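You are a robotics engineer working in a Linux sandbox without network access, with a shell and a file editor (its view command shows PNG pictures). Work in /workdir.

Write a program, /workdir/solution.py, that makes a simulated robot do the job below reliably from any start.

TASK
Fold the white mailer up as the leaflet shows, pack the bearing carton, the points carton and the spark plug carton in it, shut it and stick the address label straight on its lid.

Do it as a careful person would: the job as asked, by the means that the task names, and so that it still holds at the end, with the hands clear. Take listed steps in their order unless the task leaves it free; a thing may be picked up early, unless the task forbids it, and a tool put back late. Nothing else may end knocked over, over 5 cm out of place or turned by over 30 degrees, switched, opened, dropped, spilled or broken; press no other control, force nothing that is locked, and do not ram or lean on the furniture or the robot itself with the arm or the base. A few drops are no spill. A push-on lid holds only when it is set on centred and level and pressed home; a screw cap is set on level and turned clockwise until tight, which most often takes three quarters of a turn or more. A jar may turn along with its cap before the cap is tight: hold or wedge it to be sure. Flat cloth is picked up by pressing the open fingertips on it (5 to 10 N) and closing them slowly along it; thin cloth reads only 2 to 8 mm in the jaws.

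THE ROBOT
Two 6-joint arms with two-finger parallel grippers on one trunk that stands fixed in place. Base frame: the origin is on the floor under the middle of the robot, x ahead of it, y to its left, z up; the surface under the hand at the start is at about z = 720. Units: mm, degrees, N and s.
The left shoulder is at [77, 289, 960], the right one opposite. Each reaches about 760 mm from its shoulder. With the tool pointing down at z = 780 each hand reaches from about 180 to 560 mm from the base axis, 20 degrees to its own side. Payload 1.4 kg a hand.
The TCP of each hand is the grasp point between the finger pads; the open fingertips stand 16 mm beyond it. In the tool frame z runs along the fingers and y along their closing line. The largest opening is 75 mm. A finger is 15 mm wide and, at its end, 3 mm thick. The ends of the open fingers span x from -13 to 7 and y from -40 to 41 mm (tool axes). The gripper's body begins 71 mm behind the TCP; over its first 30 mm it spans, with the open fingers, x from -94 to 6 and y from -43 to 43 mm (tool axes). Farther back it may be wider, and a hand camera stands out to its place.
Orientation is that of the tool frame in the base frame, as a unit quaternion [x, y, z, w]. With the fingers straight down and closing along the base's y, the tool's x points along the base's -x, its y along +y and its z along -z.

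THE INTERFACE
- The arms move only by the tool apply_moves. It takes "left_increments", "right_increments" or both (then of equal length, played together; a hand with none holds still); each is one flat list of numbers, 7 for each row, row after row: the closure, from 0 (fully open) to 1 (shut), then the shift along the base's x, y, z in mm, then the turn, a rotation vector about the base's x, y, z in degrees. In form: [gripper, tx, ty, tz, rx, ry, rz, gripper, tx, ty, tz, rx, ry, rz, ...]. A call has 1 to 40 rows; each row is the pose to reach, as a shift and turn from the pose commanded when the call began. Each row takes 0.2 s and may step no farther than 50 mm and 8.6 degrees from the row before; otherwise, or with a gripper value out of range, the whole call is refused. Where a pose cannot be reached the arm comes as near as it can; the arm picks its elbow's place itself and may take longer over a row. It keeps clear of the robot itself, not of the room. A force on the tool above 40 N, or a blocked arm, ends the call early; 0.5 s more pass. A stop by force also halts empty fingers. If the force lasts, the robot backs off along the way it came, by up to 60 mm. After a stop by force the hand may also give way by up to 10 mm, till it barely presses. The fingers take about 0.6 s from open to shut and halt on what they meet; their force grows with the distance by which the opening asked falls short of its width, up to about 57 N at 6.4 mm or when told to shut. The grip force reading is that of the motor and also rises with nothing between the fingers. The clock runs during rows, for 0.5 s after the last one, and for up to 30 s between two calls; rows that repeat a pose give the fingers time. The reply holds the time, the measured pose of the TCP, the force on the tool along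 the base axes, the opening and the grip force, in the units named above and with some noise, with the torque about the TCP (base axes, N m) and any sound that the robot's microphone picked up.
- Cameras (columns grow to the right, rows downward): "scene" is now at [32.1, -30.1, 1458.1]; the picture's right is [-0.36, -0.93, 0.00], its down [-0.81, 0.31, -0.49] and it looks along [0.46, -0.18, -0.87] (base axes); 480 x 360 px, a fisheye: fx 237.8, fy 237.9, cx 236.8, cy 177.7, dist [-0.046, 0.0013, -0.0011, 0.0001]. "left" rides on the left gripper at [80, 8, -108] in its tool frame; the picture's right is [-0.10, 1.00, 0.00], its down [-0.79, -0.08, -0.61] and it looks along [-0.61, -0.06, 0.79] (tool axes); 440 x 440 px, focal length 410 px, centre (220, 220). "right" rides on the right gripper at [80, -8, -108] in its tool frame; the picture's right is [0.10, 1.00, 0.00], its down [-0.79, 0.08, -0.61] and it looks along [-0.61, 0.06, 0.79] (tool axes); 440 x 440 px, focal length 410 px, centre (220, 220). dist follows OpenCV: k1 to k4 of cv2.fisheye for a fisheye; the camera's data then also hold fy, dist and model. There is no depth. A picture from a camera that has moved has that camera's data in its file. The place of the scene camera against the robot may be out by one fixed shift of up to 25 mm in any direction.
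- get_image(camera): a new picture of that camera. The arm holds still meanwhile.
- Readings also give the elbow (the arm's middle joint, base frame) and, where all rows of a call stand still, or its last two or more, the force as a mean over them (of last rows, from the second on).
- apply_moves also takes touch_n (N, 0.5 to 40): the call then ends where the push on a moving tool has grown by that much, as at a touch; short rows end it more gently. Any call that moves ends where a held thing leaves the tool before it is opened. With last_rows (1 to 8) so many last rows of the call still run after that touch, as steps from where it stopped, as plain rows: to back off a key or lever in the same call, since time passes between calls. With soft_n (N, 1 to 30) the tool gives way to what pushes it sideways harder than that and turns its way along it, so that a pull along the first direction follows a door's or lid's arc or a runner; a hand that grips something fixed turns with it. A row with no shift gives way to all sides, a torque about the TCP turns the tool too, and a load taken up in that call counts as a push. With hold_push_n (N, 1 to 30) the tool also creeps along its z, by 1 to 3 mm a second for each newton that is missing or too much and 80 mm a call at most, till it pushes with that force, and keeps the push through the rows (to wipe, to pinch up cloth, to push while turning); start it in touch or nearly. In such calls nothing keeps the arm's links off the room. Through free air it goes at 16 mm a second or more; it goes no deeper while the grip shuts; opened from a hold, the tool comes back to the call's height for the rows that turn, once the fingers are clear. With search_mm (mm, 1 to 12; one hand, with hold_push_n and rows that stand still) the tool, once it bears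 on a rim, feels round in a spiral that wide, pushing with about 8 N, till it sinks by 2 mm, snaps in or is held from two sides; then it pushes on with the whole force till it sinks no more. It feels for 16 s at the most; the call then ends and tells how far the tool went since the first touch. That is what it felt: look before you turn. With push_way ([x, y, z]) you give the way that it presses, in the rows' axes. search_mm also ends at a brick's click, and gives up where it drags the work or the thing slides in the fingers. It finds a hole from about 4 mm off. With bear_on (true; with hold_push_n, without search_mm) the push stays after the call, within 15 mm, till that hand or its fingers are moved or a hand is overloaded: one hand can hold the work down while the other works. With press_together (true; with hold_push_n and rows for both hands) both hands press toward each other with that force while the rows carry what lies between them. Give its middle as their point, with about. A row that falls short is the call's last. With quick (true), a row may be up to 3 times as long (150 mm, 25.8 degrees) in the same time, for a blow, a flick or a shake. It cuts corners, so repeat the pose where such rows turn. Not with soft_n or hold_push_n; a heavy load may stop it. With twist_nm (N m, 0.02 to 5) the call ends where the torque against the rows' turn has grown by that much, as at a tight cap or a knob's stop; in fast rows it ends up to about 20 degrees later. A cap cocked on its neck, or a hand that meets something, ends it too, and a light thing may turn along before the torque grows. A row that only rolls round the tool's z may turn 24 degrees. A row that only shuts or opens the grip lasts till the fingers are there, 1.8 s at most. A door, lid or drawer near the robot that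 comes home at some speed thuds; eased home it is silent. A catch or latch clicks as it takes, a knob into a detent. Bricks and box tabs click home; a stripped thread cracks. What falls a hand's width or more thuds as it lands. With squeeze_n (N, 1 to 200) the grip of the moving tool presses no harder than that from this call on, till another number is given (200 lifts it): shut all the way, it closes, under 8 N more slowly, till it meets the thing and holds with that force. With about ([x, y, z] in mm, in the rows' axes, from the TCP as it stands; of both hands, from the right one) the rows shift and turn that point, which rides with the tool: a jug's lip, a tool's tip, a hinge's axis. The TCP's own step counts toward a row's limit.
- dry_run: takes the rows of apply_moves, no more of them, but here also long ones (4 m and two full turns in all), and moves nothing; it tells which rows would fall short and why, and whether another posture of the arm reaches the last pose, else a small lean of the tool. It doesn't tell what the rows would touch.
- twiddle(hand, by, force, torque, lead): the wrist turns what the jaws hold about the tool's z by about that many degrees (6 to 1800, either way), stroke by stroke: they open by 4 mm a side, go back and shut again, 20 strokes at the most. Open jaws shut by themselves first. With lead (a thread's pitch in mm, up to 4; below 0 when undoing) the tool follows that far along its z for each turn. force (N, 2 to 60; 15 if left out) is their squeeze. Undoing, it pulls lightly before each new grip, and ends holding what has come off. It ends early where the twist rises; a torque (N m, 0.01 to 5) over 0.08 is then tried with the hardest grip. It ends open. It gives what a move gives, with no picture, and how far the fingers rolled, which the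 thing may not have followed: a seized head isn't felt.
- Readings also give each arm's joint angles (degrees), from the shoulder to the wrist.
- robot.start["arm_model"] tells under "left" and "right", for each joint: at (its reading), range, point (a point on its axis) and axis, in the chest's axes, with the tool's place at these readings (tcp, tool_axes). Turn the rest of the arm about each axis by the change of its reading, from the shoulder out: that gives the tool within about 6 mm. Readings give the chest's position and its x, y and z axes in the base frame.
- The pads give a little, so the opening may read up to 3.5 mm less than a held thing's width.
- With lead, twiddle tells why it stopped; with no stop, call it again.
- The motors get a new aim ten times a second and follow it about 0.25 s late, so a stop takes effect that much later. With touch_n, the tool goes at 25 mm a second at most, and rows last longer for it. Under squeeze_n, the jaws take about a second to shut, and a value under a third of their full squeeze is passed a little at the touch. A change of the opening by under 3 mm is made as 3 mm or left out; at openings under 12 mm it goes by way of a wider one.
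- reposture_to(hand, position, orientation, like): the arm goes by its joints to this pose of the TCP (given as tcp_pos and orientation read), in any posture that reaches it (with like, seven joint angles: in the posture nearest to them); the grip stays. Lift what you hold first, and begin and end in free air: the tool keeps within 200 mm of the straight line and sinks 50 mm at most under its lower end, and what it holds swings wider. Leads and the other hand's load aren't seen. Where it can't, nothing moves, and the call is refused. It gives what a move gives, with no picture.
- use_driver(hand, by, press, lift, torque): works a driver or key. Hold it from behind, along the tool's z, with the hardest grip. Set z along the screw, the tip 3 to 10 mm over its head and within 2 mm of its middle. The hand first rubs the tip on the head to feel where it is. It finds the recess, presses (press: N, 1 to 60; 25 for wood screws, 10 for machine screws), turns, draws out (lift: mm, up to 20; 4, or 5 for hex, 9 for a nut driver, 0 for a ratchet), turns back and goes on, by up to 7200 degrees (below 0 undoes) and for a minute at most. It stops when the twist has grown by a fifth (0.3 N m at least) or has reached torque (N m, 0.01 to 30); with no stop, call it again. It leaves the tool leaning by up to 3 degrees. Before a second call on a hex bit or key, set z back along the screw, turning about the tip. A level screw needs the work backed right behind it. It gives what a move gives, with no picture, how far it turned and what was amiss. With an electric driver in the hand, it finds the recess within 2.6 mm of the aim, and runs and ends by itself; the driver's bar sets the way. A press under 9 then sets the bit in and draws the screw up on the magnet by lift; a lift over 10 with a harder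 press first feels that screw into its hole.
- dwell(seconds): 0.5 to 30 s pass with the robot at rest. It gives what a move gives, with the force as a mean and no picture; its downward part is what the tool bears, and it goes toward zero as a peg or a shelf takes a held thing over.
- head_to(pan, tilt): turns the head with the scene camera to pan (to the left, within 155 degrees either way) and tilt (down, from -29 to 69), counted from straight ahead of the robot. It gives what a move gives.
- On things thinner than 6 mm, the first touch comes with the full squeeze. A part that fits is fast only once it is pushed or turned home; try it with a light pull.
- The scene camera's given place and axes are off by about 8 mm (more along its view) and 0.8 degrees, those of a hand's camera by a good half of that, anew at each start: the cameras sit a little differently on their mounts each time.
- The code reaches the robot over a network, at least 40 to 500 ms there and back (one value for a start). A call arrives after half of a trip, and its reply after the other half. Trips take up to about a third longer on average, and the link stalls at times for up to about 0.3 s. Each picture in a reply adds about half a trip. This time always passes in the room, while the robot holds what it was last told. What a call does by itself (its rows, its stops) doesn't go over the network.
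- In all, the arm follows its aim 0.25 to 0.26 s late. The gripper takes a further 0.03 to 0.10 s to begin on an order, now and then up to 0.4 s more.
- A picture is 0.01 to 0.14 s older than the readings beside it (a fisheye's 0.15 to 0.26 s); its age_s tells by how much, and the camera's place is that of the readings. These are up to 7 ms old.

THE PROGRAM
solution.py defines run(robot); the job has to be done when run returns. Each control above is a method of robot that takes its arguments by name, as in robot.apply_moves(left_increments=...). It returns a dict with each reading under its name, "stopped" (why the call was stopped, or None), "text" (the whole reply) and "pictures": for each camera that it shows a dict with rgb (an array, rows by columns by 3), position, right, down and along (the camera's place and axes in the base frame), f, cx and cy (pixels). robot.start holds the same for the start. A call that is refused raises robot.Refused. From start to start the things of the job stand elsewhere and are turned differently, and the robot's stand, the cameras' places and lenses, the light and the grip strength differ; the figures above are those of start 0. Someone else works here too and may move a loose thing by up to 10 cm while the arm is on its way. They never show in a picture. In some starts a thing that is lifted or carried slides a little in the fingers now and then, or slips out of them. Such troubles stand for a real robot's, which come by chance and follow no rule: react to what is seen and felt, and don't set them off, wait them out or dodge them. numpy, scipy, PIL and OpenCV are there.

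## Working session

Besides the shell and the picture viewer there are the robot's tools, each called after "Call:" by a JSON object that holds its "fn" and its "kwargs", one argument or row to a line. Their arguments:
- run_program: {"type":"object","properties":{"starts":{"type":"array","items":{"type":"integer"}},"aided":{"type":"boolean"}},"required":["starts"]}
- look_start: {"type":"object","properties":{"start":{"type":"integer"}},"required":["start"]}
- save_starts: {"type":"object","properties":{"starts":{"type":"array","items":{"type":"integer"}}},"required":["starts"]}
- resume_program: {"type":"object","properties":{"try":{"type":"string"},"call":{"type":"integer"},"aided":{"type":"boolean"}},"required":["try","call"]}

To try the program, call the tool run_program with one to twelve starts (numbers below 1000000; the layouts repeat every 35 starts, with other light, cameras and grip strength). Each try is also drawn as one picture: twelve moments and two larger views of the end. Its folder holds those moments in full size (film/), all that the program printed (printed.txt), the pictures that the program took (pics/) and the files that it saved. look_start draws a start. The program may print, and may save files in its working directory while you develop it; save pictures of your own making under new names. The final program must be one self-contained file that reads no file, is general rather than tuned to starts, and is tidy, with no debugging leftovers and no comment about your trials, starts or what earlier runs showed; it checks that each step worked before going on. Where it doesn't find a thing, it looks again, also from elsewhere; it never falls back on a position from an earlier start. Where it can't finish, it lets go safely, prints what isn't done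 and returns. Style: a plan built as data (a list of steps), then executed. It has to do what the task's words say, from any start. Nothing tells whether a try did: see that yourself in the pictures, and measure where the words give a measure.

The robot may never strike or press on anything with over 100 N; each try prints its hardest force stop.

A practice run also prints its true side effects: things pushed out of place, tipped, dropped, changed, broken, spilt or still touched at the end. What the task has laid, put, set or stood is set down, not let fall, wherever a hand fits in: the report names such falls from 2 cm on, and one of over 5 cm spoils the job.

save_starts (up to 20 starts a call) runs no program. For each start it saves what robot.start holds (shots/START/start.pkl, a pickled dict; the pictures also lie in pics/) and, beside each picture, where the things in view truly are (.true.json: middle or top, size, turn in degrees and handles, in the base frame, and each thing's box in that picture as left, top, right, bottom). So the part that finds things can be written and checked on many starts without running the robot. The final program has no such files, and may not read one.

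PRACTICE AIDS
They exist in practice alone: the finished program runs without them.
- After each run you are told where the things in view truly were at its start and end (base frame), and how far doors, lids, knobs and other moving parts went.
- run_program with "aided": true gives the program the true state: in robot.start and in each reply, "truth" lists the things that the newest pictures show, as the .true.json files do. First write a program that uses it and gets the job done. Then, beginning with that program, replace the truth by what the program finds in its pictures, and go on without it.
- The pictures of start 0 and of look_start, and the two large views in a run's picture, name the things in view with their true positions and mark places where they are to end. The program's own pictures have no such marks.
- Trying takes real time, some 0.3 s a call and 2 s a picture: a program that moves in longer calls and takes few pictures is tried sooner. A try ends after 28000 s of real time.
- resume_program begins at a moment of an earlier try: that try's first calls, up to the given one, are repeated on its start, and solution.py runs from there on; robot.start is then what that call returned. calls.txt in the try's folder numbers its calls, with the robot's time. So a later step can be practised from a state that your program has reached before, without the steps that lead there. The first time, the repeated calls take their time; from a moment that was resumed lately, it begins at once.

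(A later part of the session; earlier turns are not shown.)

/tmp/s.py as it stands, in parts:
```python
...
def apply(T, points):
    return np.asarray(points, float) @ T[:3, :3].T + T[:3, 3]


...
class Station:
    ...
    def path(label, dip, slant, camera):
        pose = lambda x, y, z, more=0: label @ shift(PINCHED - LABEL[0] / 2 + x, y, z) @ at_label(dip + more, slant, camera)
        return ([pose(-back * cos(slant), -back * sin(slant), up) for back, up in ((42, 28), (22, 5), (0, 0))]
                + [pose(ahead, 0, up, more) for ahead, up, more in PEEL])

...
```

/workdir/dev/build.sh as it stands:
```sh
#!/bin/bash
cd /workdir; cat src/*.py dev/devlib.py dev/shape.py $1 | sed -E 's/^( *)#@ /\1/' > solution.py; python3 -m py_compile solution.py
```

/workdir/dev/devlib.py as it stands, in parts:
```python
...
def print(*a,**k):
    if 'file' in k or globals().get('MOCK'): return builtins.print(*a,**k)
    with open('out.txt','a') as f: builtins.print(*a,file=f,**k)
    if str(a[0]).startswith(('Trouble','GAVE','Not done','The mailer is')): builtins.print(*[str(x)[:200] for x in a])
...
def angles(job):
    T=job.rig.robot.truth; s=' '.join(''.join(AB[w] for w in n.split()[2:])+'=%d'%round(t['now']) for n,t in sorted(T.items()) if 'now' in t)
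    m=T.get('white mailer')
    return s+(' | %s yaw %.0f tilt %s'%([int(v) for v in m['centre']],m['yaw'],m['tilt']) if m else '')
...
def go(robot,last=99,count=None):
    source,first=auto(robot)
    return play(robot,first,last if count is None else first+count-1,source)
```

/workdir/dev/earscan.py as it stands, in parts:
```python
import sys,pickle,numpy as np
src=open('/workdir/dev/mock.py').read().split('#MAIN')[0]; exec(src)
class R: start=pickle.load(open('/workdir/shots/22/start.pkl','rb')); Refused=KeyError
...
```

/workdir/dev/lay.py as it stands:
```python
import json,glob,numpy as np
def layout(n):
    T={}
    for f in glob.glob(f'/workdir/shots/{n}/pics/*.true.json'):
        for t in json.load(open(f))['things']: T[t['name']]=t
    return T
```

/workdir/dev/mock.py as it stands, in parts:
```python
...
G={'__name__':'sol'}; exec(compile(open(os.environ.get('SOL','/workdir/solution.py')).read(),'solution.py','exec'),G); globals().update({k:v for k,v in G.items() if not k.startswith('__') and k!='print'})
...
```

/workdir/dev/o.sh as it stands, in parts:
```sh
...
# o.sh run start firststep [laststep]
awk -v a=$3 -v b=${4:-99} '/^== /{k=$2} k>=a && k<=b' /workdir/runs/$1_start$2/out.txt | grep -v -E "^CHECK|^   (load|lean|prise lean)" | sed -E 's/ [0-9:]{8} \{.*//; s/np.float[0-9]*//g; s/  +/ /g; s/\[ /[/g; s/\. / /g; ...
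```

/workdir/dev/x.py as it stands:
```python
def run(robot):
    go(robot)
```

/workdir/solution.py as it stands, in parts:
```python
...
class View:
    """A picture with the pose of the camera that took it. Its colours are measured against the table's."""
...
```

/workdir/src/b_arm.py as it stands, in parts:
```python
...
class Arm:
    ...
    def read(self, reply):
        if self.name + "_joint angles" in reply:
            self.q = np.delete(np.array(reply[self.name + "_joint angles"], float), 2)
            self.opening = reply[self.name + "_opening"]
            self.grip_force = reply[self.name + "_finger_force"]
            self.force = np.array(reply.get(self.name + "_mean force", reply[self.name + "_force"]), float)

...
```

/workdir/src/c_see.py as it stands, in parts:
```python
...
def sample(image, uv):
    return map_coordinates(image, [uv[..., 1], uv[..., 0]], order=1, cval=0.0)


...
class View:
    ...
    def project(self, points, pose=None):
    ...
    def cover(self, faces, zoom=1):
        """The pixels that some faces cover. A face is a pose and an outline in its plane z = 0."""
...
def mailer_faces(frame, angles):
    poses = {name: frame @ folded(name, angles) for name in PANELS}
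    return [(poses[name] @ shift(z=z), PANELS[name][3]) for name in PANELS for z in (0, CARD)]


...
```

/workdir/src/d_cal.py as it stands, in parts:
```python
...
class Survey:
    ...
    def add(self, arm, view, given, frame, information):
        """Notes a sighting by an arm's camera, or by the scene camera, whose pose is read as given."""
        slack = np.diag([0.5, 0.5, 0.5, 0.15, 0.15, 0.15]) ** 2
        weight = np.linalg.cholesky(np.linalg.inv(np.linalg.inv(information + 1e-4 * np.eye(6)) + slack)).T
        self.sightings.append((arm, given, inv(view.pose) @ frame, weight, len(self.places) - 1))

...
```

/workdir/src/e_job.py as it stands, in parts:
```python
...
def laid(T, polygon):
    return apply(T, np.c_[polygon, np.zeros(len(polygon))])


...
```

```bash
cd /workdir && echo "MISS={}" >> dev/devlib.py && sed -n 80,120p dev/mock.py | cut -c1-250; python3 - <<'E'
s=open('/workdir/dev/mock.py').read()
if 'REST' not in s:
    s=s.replace("#MAIN\n","""_shut=shut_lid
def shut_lid(job,arm):
    if os.environ.get('REST'): job.angles.update(lid=float(os.environ['REST']),tuck=66); job.setbacks=1
    arm.grip_force=9; _shut(job,arm)
G['shut_lid']=shut_lid
#MAIN
""")
    open('/workdir/dev/mock.py','w').write(s)
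E
dev/build.sh dev/x.py; for r in "" 25 47; do echo REST $r; REST=$r V=2 python3 -u dev/mock.py 14 19 19 2>&1 | cut -c1-200; done
```

```text
    job.frame=fr('white mailer',None); job.label=shift(z=75)@fr('address label',(560,-330,0),90)
    for c,d,turn in zip(job.cartons,((585,336,10),(520,-200,0),(600,420,0)),(0,90,0)): c.frame=fr(c.name,d,turn)
    edge=min([300]+[c.frame[0,3]-38 for c in job.cartons]+[job.frame[0,3]-110])
    job.table=(GRID[...,0]>edge)&(GRID[...,0]<1000)&(np.abs(GRID[...,1]-job.frame[1,3])<600)
    ex,e0,e1={27:(850,-150,250),16:(810,-200,200),17:(840,-200,200),15:(800,-300,130),6:(715,-90,380),12:(700,-230,200),13:(690,-220,130),14:(650,-250,130),20:(705,-70,360),25:(720,-100,300),11:(735,-200,250),33:(735,-100,300),23:(745,-150,250),10:(7
    job.clutter=footprint(laid(*f) for f in feeder_faces(job.label)+label_faces(job.label))|job.tall
    if os.path.exists('/workdir/dev/map_%d.pkl'%n): vars(job).update(pickle.load(open('/workdir/dev/map_%d.pkl'%n,'rb')))
    job.survey.tips={a:(View(R.start['pictures'][a.name]),0) for a in job.arms}
    job.park(); print('#### layout',n,[(round(P[0,3]),round(P[1,3]),round(yaw_of(P))) for s in STATIONS for P in [s.place(job)]])
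    for k,step in enumerate(make_plan(job)):
        if k>last: break
        job.assume=dict(job.angles)
        if k<first:
            job.angles.update({4:{"right inner":19},5:{"left inner":19},6:{"front":11},3:{"left wing":14},9:{"left front ear":92,"left back ear":92},11:{"right front ear":92,"right back ear":92}}.get(k,{}))
            if step.at: job.frame=step.at.place(job)
            if k>=19: job.angles.update(lid=75 if k==19 else 90,tuck=95)
            if k==2:
                for c,p in zip(job.cartons,((500,480,20),(340,-420,-20),(370,480,20))): c.frame=on_table(*p)
            if step.action is pack: job.cartons.remove(step.arguments[0])
            job.angles.update({m:u[0] for m,u in step.bends.items()}); continue
        if V: print('  ==',k,step.title)
        if os.environ.get('MOVE') and k==int(os.environ.get('AT',22)): job.frame=on_table(*eval(os.environ['MOVE']))
        LOADS.clear()
        try: step.do(job); os.environ.get('L') and print('  load',k,step.title,[max([l[1:] for l in LOADS if l[0]==n],default=0) for n in ('left','right')])
        except Failed as e: print('  FAILED',k,step.title,e,[(f.name,f.lineno) for f in __import__('traceback').extract_tb(e.__traceback__)][2:-1]); job.assume=None; let_go(job); job.angles.update({m:u[0] for m,u in step.bends.items()})
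    print('   %.0f s'%(time.time()-t0))
REST
#### layout 14 [(362, 130, -88), (410, 140, -76), (410, 140, -76), (415, 10, -90), (395, 70, -88), (440, 0, -90)]
  == 19 shut the lid
   rest 0
    shut_lid2298: [l back:f2@-0 0]
    shut_lid2310/backed2283: [l back:f2@-0 0]
    shut_lid2310/backed2283: [l back:f2@-0 0]
    shut_lid2310/backed2283: [l back:f2@-0 0]
    shut_lid2310/backed2283: [l back:f2@-0 0]
    shut_lid2310/backed2283: [l back:f2@-0 0]
    shut_lid2310/backed2283: [l back:f2@-0 0]
    shut_lid2310/backed2283: [l back:f2@-0 0]
    shut_lid2310/backed2283: [l back:f2@-0 0]
    do2539/shut_lid2312: [l back:f2@-0 0]
   5 s
REST 25
#### layout 14 [(362, 130, -88), (410, 140, -76), (410, 140, -76), (415, 10, -90), (395, 70, -88), (440, 0, -90)]
  == 19 shut the lid
   rest 25.0
    shut_lid2298: [l back:f2@-0 0]
    shut_lid2301/backed2283: [l back:f2@-0 0]
    shut_lid2301/backed2283: [l back:f2@-0 0]
    shut_lid2301/backed2283: [l back:f2@-0 0]
    shut_lid2301/backed2283: [l back:f2@-0 0]
    shut_lid2301/backed2283: [l back:f2@-0 0]
    shut_lid2301/backed2283: [l back:f2@-0 0]
    shut_lid2301/backed2283: [l back:f2@-0 0]
    shut_lid2301/backed2283: [l back:f2@-0 0]
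    shut_lid2301/backed2283: [l back:f2@-0 0]
    shut_lid2301/backed2283: [l back:f2@-0 0]
    shut_lid2301/backed2283: [l back:f2@-0 0]
    shut_lid2310/backed2283: [l back:f2@-0 0]
    shut_lid2310/backed2283: [l back:f2@-0 0]
    shut_lid2310/backed2283: [l back:f2@-0 0]
    shut_lid2310/backed2283: [l back:f2@-0 0]
    shut_lid2310/backed2283: [l back:f2@-0 0]
    do2539/shut_lid2312: [l back:f2@-0 0]
   5 s
REST 47
#### layout 14 [(362, 130, -88), (410, 140, -76), (410, 140, -76), (415, 10, -90), (395, 70, -88), (440, 0, -90)]
  == 19 shut the lid
   rest 47.0
    shut_lid2298: [l back:f2@-0 0]
    shut_lid2301/backed2283: [l back:f2@-0 0]
    shut_lid2301/backed2283: [l back:f2@-0 0]
    shut_lid2301/backed2283: [l back:f2@-0 0]
    shut_lid2301/backed2283: [l back:f2@-0 0]
    shut_lid2301/backed2283: [l back:f2@-0 0]
    shut_lid2301/backed2283: [l back:f2@-0 0]
    shut_lid2301/backed2283: [l back:f2@-0 0]
    shut_lid2301/backed2283: [l back:f2@-0 0]
    shut_lid2301/backed2283: [l back:f2@-0 0]
    shut_lid2301/backed2283: [l back:f2@-0 0]
    shut_lid2301/backed2283: [l back:f2@-0 0]
    shut_lid2310/backed2283: [l back:f2@-0 0]
    shut_lid2310/backed2283: [l back:f2@-0 0]
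    do2539/shut_lid2312: [l back:f2@-0 0]
   4 s
```

```bash
cd /workdir && cat > dev/t.py <<'E'
def run(robot):
    if abs(robot.start['t']-2408)<1.5 or abs(robot.start['t']-2601.6)<1:
        for c in ('scene','left','right'):
            r=robot.get_image(camera=c)
        print('Trouble?',{k:r[k] for k in r if k.startswith(('left_','right_'))})
        for t in r['truth']: print(t)
        return
    MISS.update({0:90}); go(robot,20)
E
dev/build.sh dev/t.py
```

```text
(no output)
```

Call:
{"fn": "resume_program", "kwargs": {
  "try": "111_start155",
  "call": 1405,
  "aided": true
}}

```text
start 155: the program ran to its end; ended at 2488 s after 151 calls; force stops 0; side effects: none; picture: runs/113_start155/film.png
truly, at the start (base frame, mm): white mailer middle [412.0, 12.0, 721.0], turned -93.0 degrees; bearing carton middle [687.0, 134.0, 729.0], turned 5.0 degrees; white mailer inside top [416.0, 12.0, 723.0], turned -93.0 degrees; points carton middle [349.0, -274.0, 730.0], turned 176.0 degrees; spark plug carton middle [585.0, 192.0, 732.0], turned 161.0 degrees; address label middle [531.0, -385.0, 795.0], turned -126.0 degrees; white mailer right front ear middle [315.0, -110.0, 721.0], turned to -0.0 degrees (shut 90.0, open 0.0); white mailer right wall top middle [403.0, -156.0, 721.0], turned to 0.0 degrees (shut 90.0, open 0.0); white mailer right outer wall middle [405.0, -122.0, 721.0], turned to 0.0 degrees (shut 90.0, open 0.0); white mailer right inner wall middle [401.0, -189.0, 721.0], turned to 0.0 degrees (shut 90.0, open 0.0); white mailer front wall middle [321.0, 17.0, 721.0], turned to 0.0 degrees (shut 90.0, open 0.0); white mailer right back ear middle [496.0, -120.0, 721.0], turned to 0.0 degrees (shut 90.0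, open 0.0); white mailer left inner wall middle [423.0, 213.0, 721.0], turned to 0.0 degrees (shut 90.0, open 0.0); white mailer back wall middle [504.0, 7.0, 721.0], turned to -0.0 degrees (shut 90.0, open 0.0); white mailer left wall top middle [422.0, 179.0, 721.0], turned to 0.0 degrees (shut 90.0, open 0.0); white mailer left front ear middle [329.0, 144.0, 721.0], turned to -0.0 degrees (shut 90.0, open 0.0)
truly, at the end (base frame, mm): white mailer middle [387.0, 42.0, 721.0], turned -96.0 degrees; bearing carton middle [419.0, 65.0, 732.0], turned -6.0 degrees; white mailer inside top [391.0, 42.0, 723.0], turned -96.0 degrees; points carton middle [368.0, 69.0, 733.0], turned -94.0 degrees; spark plug carton middle [394.0, 1.0, 735.0], turned 175.0 degrees; address label middle [531.0, -385.0, 795.0], turned -126.0 degrees; label feeder middle [561.0, -408.0, 757.0], turned -126.0 degrees; white mailer left inner wall middle [398.0, 138.0, 753.0], turned to 92.6 degrees (shut 90.0, open 0.0)
truly, parts that move: white mailer right front ear turns from 90 (shut) to 0 (open) degrees: -0 at the start, -73.6 to 167.2 on the way, 89.6 at the end; white mailer right wall top turns from 90 (shut) to 0 (open) degrees: 0 at the start, -0.3 to 80.3 on the way, 77.9 at the end; white mailer right outer wall turns from 90 (shut) to 0 (open) degrees: 0 at the start, 0 to 90.7 on the way, 89.7 at the end; white mailer right inner wall turns from 90 (shut) to 0 (open) degrees: 0 at the start, 0 to 119.8 on the way, 101.3 at the end; white mailer front wall turns from 90 (shut) to 0 (open) degrees: 0 at the start, 0 to 159.5 on the way, 89.7 at the end; white mailer right back ear turns from 90 (shut) to 0 (open) degrees: 0 at the start, -29.1 to 169 on the way, 89.6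 at the end; white mailer left inner wall turns from 90 (shut) to 0 (open) degrees: 0 at the start, 0 to 110.7 on the way, 92.6 at the end; white mailer back wall turns from 90 (shut) to 0 (open) degrees: -0 at the start, -1.5 to 148.3 on the way, 91.2 at the end
Trouble as I tried to shut the lid: it isn't seen to be done.
Trouble as I tried to press the lid home: the mailer has been moved.
Trouble as I tried to press the lid home: the mailer has been moved.
Trouble as I tried to press the lid home: the mailer has been moved.
GAVE UP press the lid home
```

```bash
cd /workdir; R=$(ls -d runs/113* | head -1); cat $R/out.txt | sed -E 's/ [0-9:]{8} \{.*//; s/np.float[0-9]*//g; s/  +/ /g; s/\[ /[/g; s/\. / /g; s/\.\]/]/g; s/[LR]lidwing=10[34] //g; s/[fb]W=(89|90|91) //g' | cut -c1-150
```

```text
RESUMED (0.0, '111_start155', 's18')
== 19 shut the lid
[1409] at [439 6] -88.0 share 0.88 err [1.2 2.2 0 ]
 rest 0
[1413] at [439 7] -88.0 share 0.89 err [1.1 2.7 -0 ] b=96/89 lid=-11/-1 LbE=104/90 Ltop=75/87 Rwing=143/103
[1423] before r [-22.4 68.6 221 ] F[1.2 -1.2 0.3] w58 g0 lid=-1 tuck=54 [438,4,721] -88
[1424] t58 r [-22.9 67.2 205.8] F[-0.1 1.2 1.1] w58 g0 lid=0 tuck=60 [438,4,721] -88
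[1425] t60 r [-25 54.6 205.6] F[-1.1 4 1.3] w58 g0 lid=4 tuck=61 [438,4,721] -88
[1427] t62 r [-25.6 43.1 203 ] F[-1.1 3.1 0.8] w58 g0 lid=7 tuck=61 [438,4,721] -88
[1428] t66 r [-23.3 35 198.1] F[-0.7 3.6 1.9] w58 g0 lid=9 tuck=69 [438,4,721] -88
[1429] t71 r [-23.4 25.6 189.4] F[-1.1 2.2 1.8] w58 g0 lid=13 tuck=77 [438,4,721] -88
[1430] t77 r [-23.7 26.2 184.6] F[0.7 -2.6 1.2] w58 g0 lid=13 tuck=81 [438,4,721] -88
[1431] t83 r [-21.9 23.2 177.8] F[1.1 -1.2 1.9] w58 g0 lid=15 tuck=84 [438,4,721] -88
[1432] t89 r [-21.1 16.7 166.2] F[1.4 -3 2.7] w55 g0 lid=19 tuck=91 [438,4,721] -88
[1433] t95 r [-21.6 16.5 162.9] F[1.5 -3.6 2.7] w55 g0 lid=20 tuck=94 [438,4,721] -88
[1434] t101 r [-21.4 16.9 157.6] F[2.2 -4.2 3.5] w51 g1 lid=19 tuck=102 [438,4,721] -88
[1435] t107 r [-21.1 19.6 153.1] F[2 -4.1 2.8] w48 g1 lid=18 tuck=111 [438,4,721] -88
[1437] t113 r [-21.3 20.8 151.7] F[2.2 -4.7 5.1] w46 g1 lid=18 tuck=115 [438,4,721] -88
[1439] t113 r [-21.2 16.5 148.4] F[1.3 -0.9 5.4] w46 g2 lid=20 tuck=115 [438,4,721] -88
[1443] backed l [-28.3 68.9 41.4] F[0.1 3.9 -0.7] w0 g40 lid=20 tuck=116 [438,4,721] -88
[1443] r [-22 13.6 151.1] F[2.4 -2.8 8.2] w35 g22 
[1444] a20 r [-23.4 8.7 151.7] F[-0 -0.6 7.8] w34 g10 lid=21 tuck=115 [438,4,721] -88
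[1445] a27 r [-22.5 -1.4 145.5] F[1.1 -1.5 8.8] w34 g10 lid=28 tuck=115 [438,4,721] -88
[1446] a33 r [-20.5 -10 137.6] F[1.3 -2.7 7.2] w34 g10 lid=34 tuck=115 [438,4,721] -88
[1447] a40 r [-20.5 -17.3 128.5] F[0.9 -3.3 6.2] w34 g10 lid=41 tuck=115 [439,5,721] -88
 [1448] STOP stopped in row 3 (right hand): the held thing left the tool; the commanded pose is now the measured one
 stop dev ('l', array([1.2, -0.5, 0.4, 5.4, -2.4, 0.3]), array([29., 6]), array([15., 67., 59., 40., 45., 24])) ('r', array([-0.4, -0.5, 1.2, -6.8, 5.
[1449] a46 r [-25.6 -22.3 120.6] F[0.3 -3.8 4.4] w33 g2 lid=47 tuck=115 [441,8,721] -89
[1456] turned r [-29.6 -16.8 113.6] F[3.3 -0.5 8.7] w67 g7 lid=36 tuck=92 [436,9,721] -89
[1457] p70 r [-30 -17.3 112.2] F[4.1 1 10.8] w68 g8 lid=37 tuck=92 [436,9,722] -89
 [1458] STOP stopped in row 11 (right hand): the held thing left the tool; the commanded pose is now the measured one
 stop dev ('l', array([-0.2, 0.4, 1.6, -1.1, -0.9, -0.1]), array([9., 1]), array([7., 74., 29., 73., 44., 11])) ('r', array([0.3, -1.7, -1.7, 2.3, -1.
[1466] at [416 -17] -92.2 share 0.68 err [0.8 3.1 -0.2] lid=85/19 LbE=104/90 Ltop=75/87 tuck=95/67
[1466] at [416 -17] -92.2 share 0.95 err [0.7 3 -0.2] Lin=100/92 lid=8/19 Ltop=80/87
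[1470] lid seen at 38 l [-150.9 -3.2 119.2] F[-0.9 -2.3 -0.1] w75 g0 LWtop=87 lid=19 RWtop=78 tuck=67 [415,-20,721] -92
Trouble as I tried to shut the lid: it isn't seen to be done.
[1475] trouble l [-366.2 -98.2 190.2] F[-0.2 1.3 0.4] w75 r [350.5 -73.5 191.8] F[-0 1.5 0 ] w66 | LinW=92 LWtop=87 RinW=101 RWtop=78 tuck=67 | [415, 
[1487] at [416 -17] -92.2 share 0.95 err [0.8 3.1 -0.2]
[1491] lid seen at 98 l [-150.2 -2 119.2] F[-1 -2 -0.1] w75 g0 LWtop=87 lid=19 RWtop=78 tuck=67 [415,-20,721] -92
 lean ('left', (0.25919951526530494))
 load ('right', (5.1), (0.9))
CHECKPOINT s19 call 1492
== 20 press the lid home
[1494] at [468 -19] -92.0 share 0.75 err [53.4 1 -0 ] Lin=100/92 lid=99/19 Ltop=80/87
[1497] at [418 50] -89.0 share 0.82 err [11.9 4.7 1 ] Lin=100/92 lid=102/29 Ltop=80/87
Trouble as I tried to press the lid home: the mailer has been moved.
[1501] trouble l [-306.5 -80 190.2] F[-0.3 1.7 0.1] w75 r [100.5 16 114.8] F[3 -2 0.6] w0 | LfE=90 LinW=92 lid=29 RinW=101 RoutW=90 RWtop=78 tuck=67 |
[1513] at [414 54] -92.3 share 0.82 err [12.8 5.9 -0.3] Lin=100/92
[1516] at [397 -33] -89.0 share 0.92 err [0.9 6.7 -0 ] Lin=100/93 lid=109/36 tuck=75/68
Trouble as I tried to press the lid home: the mailer has been moved.
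[1520] trouble l [-119.1 -14 114.6] F[-3.3 -1.9 1.2] w0 | LinW=93 LoutW=90 LWtop=87 lid=36 tuck=68 | [396, -40, 721] yaw -89 tilt 0
 [1521] STOP stopped in row 1 (left hand): the held thing left the tool; the commanded pose is now the measured one
 stop dev ('l', array([0.4, 1.1, -0.7, -0.6, -0.8, -0.6]), array([8., 1]), array([34., 30., 95., 50., 79., -54])) ('r', array([-0.3, -1.4, 1.1, -0.7, 
[1535] at [399 -38] -90.0 share 0.64 err [1.1 6 -1 ]
[1538] at [391 47] -95.8 share 0.91 err [1.6 7.7 0.2] Lin=100/93 lid=109/37 Ltop=80/87 tuck=75/68
Trouble as I tried to press the lid home: the mailer has been moved.
[1542] trouble r [123.3 -10.4 117.9] F[3.9 -1 2.6] w2 | LinW=93 lid=37 RinW=101 Rlidwing=102 RoutW=90 RWtop=78 tuck=68 | [389, 40, 721] yaw -96 tilt 0
 lean ('left', (1.517535668480545))
 load ('right', (0.0), (0.0))
GAVE UP press the lid home
[1556] failed | LinW=93 | [387, 42, 721] yaw -96 tilt 0
```

```bash
cd /workdir && cat dev/pv.py | head -40; cat > dev/lidset.py <<'E'
import sys,os,glob,re,pickle,numpy as np
G={'__name__':'sol'}; exec(compile(open('/workdir/solution.py').read(),'solution.py','exec'),G); globals().update({k:v for k,v in G.items() if not k.startswith('__') and k!='print'})
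def load(f):
    d=pickle.load(open(f,'rb')); v=View(d['picture']); v.pose=d['pose']; v.free=np.unpackbits(d['free'])[:v.free.size].reshape(v.free.shape).astype(np.float32); return v,d
def cases(pat='1[01][0-9]'):
    out=[]
    for f in sorted(glob.glob('/workdir/runs/%s_start*/out.txt'%pat)):
        D=os.path.dirname(f); t=open(f).read()
        for n,seen,rest in re.findall(r'\[(\d+)\] lid seen at (-?\d+)(.*)',t):
            vs=sorted(glob.glob(D+'/v_*.pkl')); num=lambda p:int(p.split('/')[-1][2:6])
            side=[p for p in vs if num(p)<=int(n) and 'scene' not in p][-1]; scene=[p for p in vs if num(p)<=int(n) and 'scene' in p][-1]
            m=re.search(r' lid=(-?\d+)',rest); k=re.search(r'tuck=(-?\d+)',rest)
            out.append((os.path.basename(D),int(n),scene,side,int(seen),int(m.group(1)) if m else None,int(k.group(1)) if k else None))
    return out
if __name__=='__main__':
    C=cases(); print(len(C)); print([(c[0][:3]+c[0][9:],c[4],c[5],c[6]) for c in C])
E
python3 dev/lidset.py
```

```text
"""pv.py run call... : logged views with the true cartons drawn in"""
import sys,pickle,glob,numpy as np,cv2
src=open('/workdir/solution.py').read(); G={'__name__':'sol'}; exec(compile(src,'solution.py','exec'),G); globals().update({k:v for k,v in G.items() if not k.startswith('__') and k!='print'})
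def load(run,n):
    f=glob.glob('/workdir/runs/%s/v_%04d_*.pkl'%(run,int(n)))[0]; d=pickle.load(open(f,'rb')); v=View(d['picture']); v.pose=d['pose']
    v.free=np.unpackbits(d['free'])[:v.rgb.shape[0]*v.rgb.shape[1]].reshape(v.rgb.shape[:2]).astype(np.float32); return v,d
if __name__=='__main__':
    ims=[]
    for n in sys.argv[2:]:
        v,d=load(sys.argv[1],n); im=np.ascontiguousarray(v.rgb[...,::-1]).astype(np.uint8); k=2 if im.shape[0]==360 else 1.5
        im=cv2.resize(im,None,fx=k,fy=k,interpolation=cv2.INTER_CUBIC)
        if k==2: im=im[30:690]
        for nm,t in d['truth'].items():
            if 'carton' in nm or 'label' in nm or nm=='white mailer': print(n,nm,t['centre'],t.get('yaw'),t.get('tilt'))
        ims.append(im[:660])
    cv2.imwrite('/workdir/v/a.png',np.hstack(ims))
111
[('10323', 91, 91, 88), ('10324', 92, 92, 88), ('10333', 91, 91, 88), ('10411', 92, 92, 88), ('10411', 92, 92, 88), ('10419', 92, 92, 88), ('10419', 92, 92, 88), ('10422', 92, 92, 88), ('10422', 92, 92, 88), ('10423', 92, 92, 88), ('10423', 92, 92, 88), ('10426', 92, 91, 89), ('10426', 96, 91, 89), ('10428', 98, 91, 89), ('10428', 92, 91, 88), ('10431', 91, 91, 89), ('10431', 91, 91, 89), ('10432', 92, 91, 88), ('10432', 92, 91, 88), ('10535', 92, 91, 89), ('10535', 94, 91, 89), ('10546', 92, 91, 89), ('10546', 92, 91, 88), ('10550', 91, 91, 89), ('10550', 92, 91, 89), ('10558', 91, 91, 88), ('10558', 98, 91, 88), ('10561', 92, 91, 88), ('10561', 91, 91, 88), ('10562', 91, 91, 89), ('10562', 92, 91, 88), ('10564', 92, 92, 88), ('10564', 92, 92, 88), ('10565', 98, 92, 88), ('10565', 92, 92, 88), ('10566', 92, 92, 88), ('10566', 92, 92, 88), ('108104', 4, 10, 16), ('108104', 14, 11, 17), ('108104', 42, 52, 22), ('108104', 31, 52, 22), ('10836', 94, 92, 88), ('10836', 92, 92, 88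), ('10837', 92, 91, 89), ('10837', 92, 91, 89), ('10838', 91, 91, 88), ('10838', 96, 91, 88), ('10839', 98, 91, 88), ('10839', 98, 91, 88), ('10840', 14, 12, 15), ('10840', 12, 11, 15), ('10840', 46, 52, 22), ('10840', 33, 52, 22), ('10841', 92, 91, 88), ('10841', 96, 91, 88), ('10842', 93, 33, 7), ('10843', 92, 91, 89), ('10843', 92, 91, 88), ('10844', 91, 91, 88), ('10844', 92, 91, 88), ('10880', 12, 10, 14), ('10880', 8, 11, 15), ('10880', 36, 55, 12), ('10880', 36, 55, 12), ('10887', 94, 92, 88), ('10887', 92, 92, 88), ('109115', 92, 91, 89), ('109115', 92, 91, 88), ('10948', 92, 91, 88), ('10948', 92, 91, 88), ('10951', 96, 91, 88), ('10951', 96, 91, 88), ('10953', 91, 91, 89), ('10953', 16, 91, 88), ('10953', 92, 91, 88), ('10955', 92, 91, 89), ('10955', 91, 91, 88), ('10956', 92, 91, 88), ('10956', 92, 91, 88), ('10959', 98, 91, 89), ('10959', 98, 91, 89), ('10960', 92, 92, 88), ('10960', 92, 92, 88), ('10968', 91, 91, 88), ('10968', 91, 91, 88), ('111140', 90, 91, 88), ('111140', 96, 91, 88), ('111141', 92, 91, 89), ('111141', 98, 91, 88), ('111142', 92, 92, 88), ('111142', 98, 92, 88), ('111143', 91, 91, 88), ('111143', 92, 91, 88), ('111144', 92, 91, 88), ('111144', 92, 91, 88), ('111145', 92, 91, 88), ('111145', 92, 91, 88), ('111146', 92, 91, 88), ('111146', 91, 91, 88), ('111147', 92, 92, 88), ('111147', 98, 92, 88), ('111148', 91, 91, 89), ('111148', 92, 91, 88), ('111149', 92, 91, 88), ('111149', 98, 91, 88), ('111151', 92, 92, 88), ('111151', 98, 92, 88), ('111155', 91, 91, 88), ('111155', 96, 91, 88), ('113155', 38, 19, 67), ('113155', 98, 19, 67)]
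```

```bash
cd /workdir && cat > dev/l1.py <<'E'
from lidset import *
C=cases(); pick=[c for c in C if (c[0][:3]+c[0][9:],c[4]) in (('113155',38),('108104',42),('10842',93),('10953',16),('111141',98),('111145',92),('10840',14),('10880',36))]
seen=set(); rows=[]
for c in pick:
    if c[0] in seen: continue
    seen.add(c[0]); v,d=load(c[3]); im=np.ascontiguousarray(v.rgb[...,::-1]).astype(np.uint8)
    ang={**d['angles'],'lid':c[5],'tuck':c[6]}
    for T,p in mailer_faces(d['frame'],ang)[::2]:
        cv2.polylines(im,[v.project(laid(T,p)).round().astype(np.int32)],True,(0,255,0),1)
    cv2.putText(im,'%s %s %s'%(c[0],c[4],c[5]),(3,15),0,0.5,(0,255,255))
    card=np.uint8(np.clip(v.card*v.free,0,1)*255)
    rows.append(np.vstack([im,cv2.cvtColor(card,cv2.COLOR_GRAY2BGR)]))
rows=[cv2.resize(r,None,fx=.75,fy=.75) for r in rows]
cv2.imwrite('/workdir/v/a.png',np.vstack([np.hstack(rows[:4]),np.hstack(rows[4:8])]))
E
cd dev; python3 l1.py
```

```text
(no output)
```

View /workdir/v/a.png

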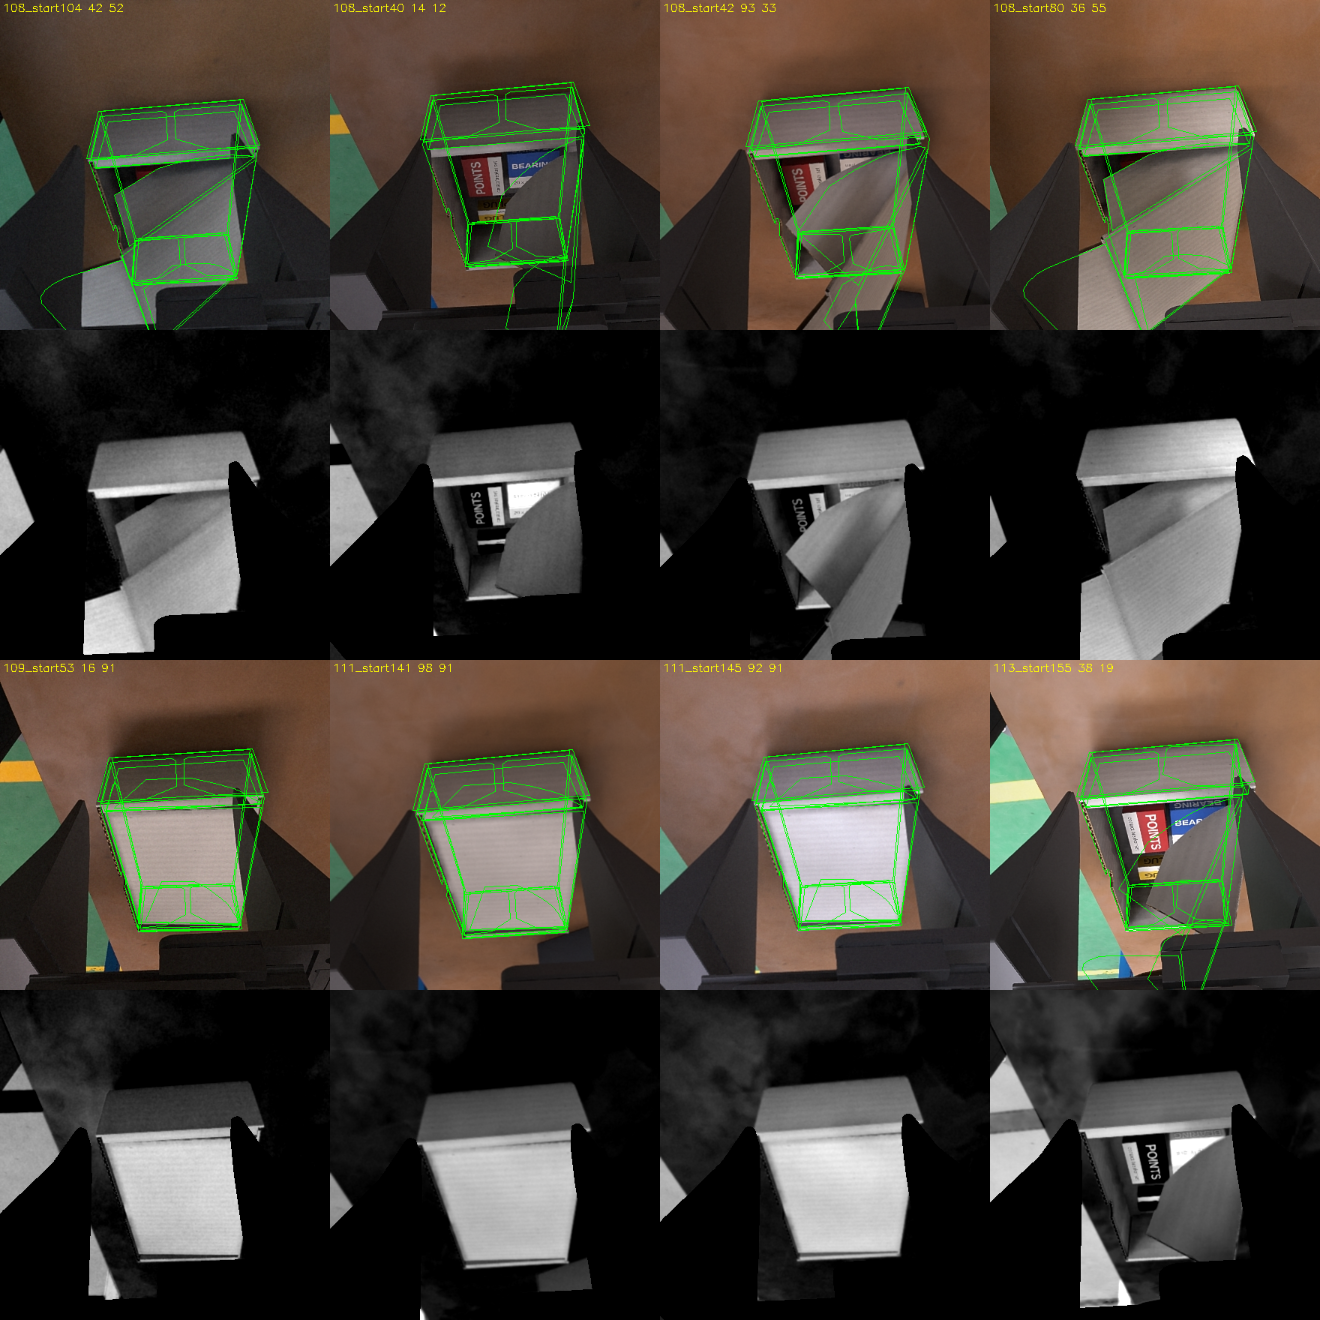

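```bash
cd /workdir && cat > dev/l2.py <<'E'
from lidset import *
C=cases(); res=[]
def evidence(view):
    card = np.interp(view.blue - view.red, (0, 0.63, 0.95, 1.2), (0, 1, 1, 0)) * (view.light > 0.75)
    return (card - 0.55) * view.free
for c in C:
    v,d=load(c[3]); s,ds=load(c[2])
    pts=apply(d['frame'],[(x,y,61.5) for x in range(-80,81,5) for y in range(-48,46,4)]); uv=v.project(pts); ok=sample(v.free,uv)>.99
    val=sample(v.card,uv)[ok]; r=np.percentile(val,3)/np.percentile(val,80)
    res.append((c[5],round(r,2),c[0]))
    if c[5]<80:
        base={**d['angles'],'left wing':103,'right wing':103,'tuck':c[6]}; L=np.arange(0,66,3.)
        sc=[np.array([(w.cover(mailer_faces(d['frame'],{**base,'lid':a}))*evidence(w)).sum() for a in L]) for w in (s,v)]
        print(c[0],c[5],c[6],'plain %.2f'%r,'scene',L[sc[0].argmax()],'side',L[sc[1].argmax()],'joint',L[(sc[0]+sc[1]/30).argmax()], (sc[0]-sc[0].max()).round()[::2].astype(int).tolist(),((sc[1]-sc[1].max())/30).round()[::2].astype(int).tolist())
print(sorted(r[1] for r in res if r[0]>80))
E
cd dev; python3 l2.py | sed 's/np.float[0-9]*//g; s/[()]//g'
```

```text
108_start104 10 16 plain -0.92 scene 9.0 side 12.0 joint 9.0 [-231, -29, -58, -182, -263, -325, -324, -320, -315, -313, -312] [-1, -1, 0, -3, -3, -7, -44, -84, -112, -132, -146]
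108_start104 11 17 plain -0.89 scene 9.0 side 12.0 joint 9.0 [-239, -39, -64, -180, -273, -351, -349, -344, -339, -336, -335] [-1, -1, 0, -2, -2, -5, -41, -78, -107, -127, -140]
108_start104 52 22 plain 0.53 scene 48.0 side 51.0 joint 51.0 [-761, -563, -378, -230, -88, -8, -6, -2, 0, 0, 0] [-88, -88, -88, -85, -84, -84, -72, -34, -8, -11, -30]
108_start104 52 22 plain 0.50 scene 60.0 side 51.0 joint 51.0 [-765, -570, -385, -241, -98, -10, -6, -2, -2, 0, 0] [-86, -86, -86, -85, -83, -83, -73, -35, -8, -11, -32]
108_start40 12 15 plain -0.62 scene 9.0 side 12.0 joint 9.0 [-277, -83, -29, -180, -263, -353, -353, -352, -351, -354, -354] [-13, -13, 0, -7, -14, -31, -67, -92, -109, -119, -121]
108_start40 11 15 plain -0.68 scene 9.0 side 12.0 joint 9.0 [-290, -89, -12, -173, -265, -351, -362, -358, -357, -356, -356] [-15, -15, 0, -8, -15, -34, -70, -95, -111, -120, -120]
108_start40 52 22 plain 0.52 scene 54.0 side 51.0 joint 51.0 [-809, -614, -425, -268, -109, -20, -17, -10, -3, 0, 0] [-100, -100, -100, -77, -74, -68, -41, -18, -5, -5, -14]
108_start40 52 22 plain 0.48 scene 51.0 side 51.0 joint 51.0 [-831, -628, -430, -285, -124, -19, -14, -9, -2, 0, -1] [-101, -101, -101, -77, -74, -68, -41, -18, -5, -4, -13]
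108_start42 33 7 plain -0.23 scene 60.0 side 36.0 joint 39.0 [-961, -952, -798, -617, -422, -215, -52, -5, -6, -1, 0] [-57, -54, -53, -50, -14, -7, 0, -32, -89, -128, -153]
108_start80 10 14 plain -0.80 scene 6.0 side 6.0 joint 6.0 [-184, 0, -145, -298, -394, -460, -460, -456, -453, -453, -453] [-8, 0, -28, -48, -63, -107, -163, -198, -223, -234, -218]
108_start80 11 15 plain -0.90 scene 9.0 side 6.0 joint 9.0 [-242, -33, -75, -245, -350, -448, -445, -442, -437, -436, -436] [-1, 0, -6, -29, -40, -56, -109, -155, -188, -211, -220]
108_start80 55 12 plain 0.56 scene 57.0 side 54.0 joint 54.0 [-969, -769, -560, -325, -160, -20, -16, -12, -6, 0, 0] [-185, -184, -182, -137, -127, -117, -87, -45, -19, 0, -18]
108_start80 55 12 plain 0.56 scene 57.0 side 54.0 joint 54.0 [-995, -799, -576, -347, -163, -39, -15, -11, -5, 0, 0] [-194, -193, -192, -147, -136, -125, -91, -47, -21, 0, -16]
113_start155 19 67 plain -0.75 scene 9.0 side 36.0 joint 9.0 [-131, -20, -36, -149, -256, -303, -303, -303, -310, -310, -319] [-20, -10, -13, -12, -5, -3, 0, -2, -13, -27, -39]
113_start155 19 67 plain -0.72 scene 9.0 side 36.0 joint 9.0 [-132, -21, -35, -150, -257, -302, -301, -301, -301, -304, -311] [-18, -7, -11, -11, -5, -3, 0, -3, -13, -24, -30]
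[0.79, 0.79, 0.83, 0.83, 0.84, 0.85, 0.85, 0.85, 0.85, 0.85, 0.85, 0.85, 0.86, 0.86, 0.86, 0.86, 0.87, 0.87, 0.87, 0.87, 0.88, 0.88, 0.88, 0.88, 0.88, 0.89, 0.89, 0.89, 0.89, 0.89, 0.89, 0.89, 0.89, 0.9, 0.9, 0.9, 0.9, 0.9, 0.9, 0.9, 0.9, 0.9, 0.9, 0.9, 0.9, 0.9, 0.9, 0.9, 0.91, 0.91, 0.91, 0.91, 0.91, 0.91, 0.91, 0.91, 0.91, 0.91, 0.91, 0.91, 0.91, 0.91, 0.91, 0.91, 0.91, 0.91, 0.91, 0.91, 0.92, 0.92, 0.92, 0.92, 0.92, 0.92, 0.92, 0.92, 0.92, 0.92, 0.92, 0.92, 0.92, 0.92, 0.92, 0.92, 0.92, 0.92, 0.92, 0.92, 0.92, 0.92, 0.92, 0.93, 0.93, 0.93, 0.93, 0.94]
```

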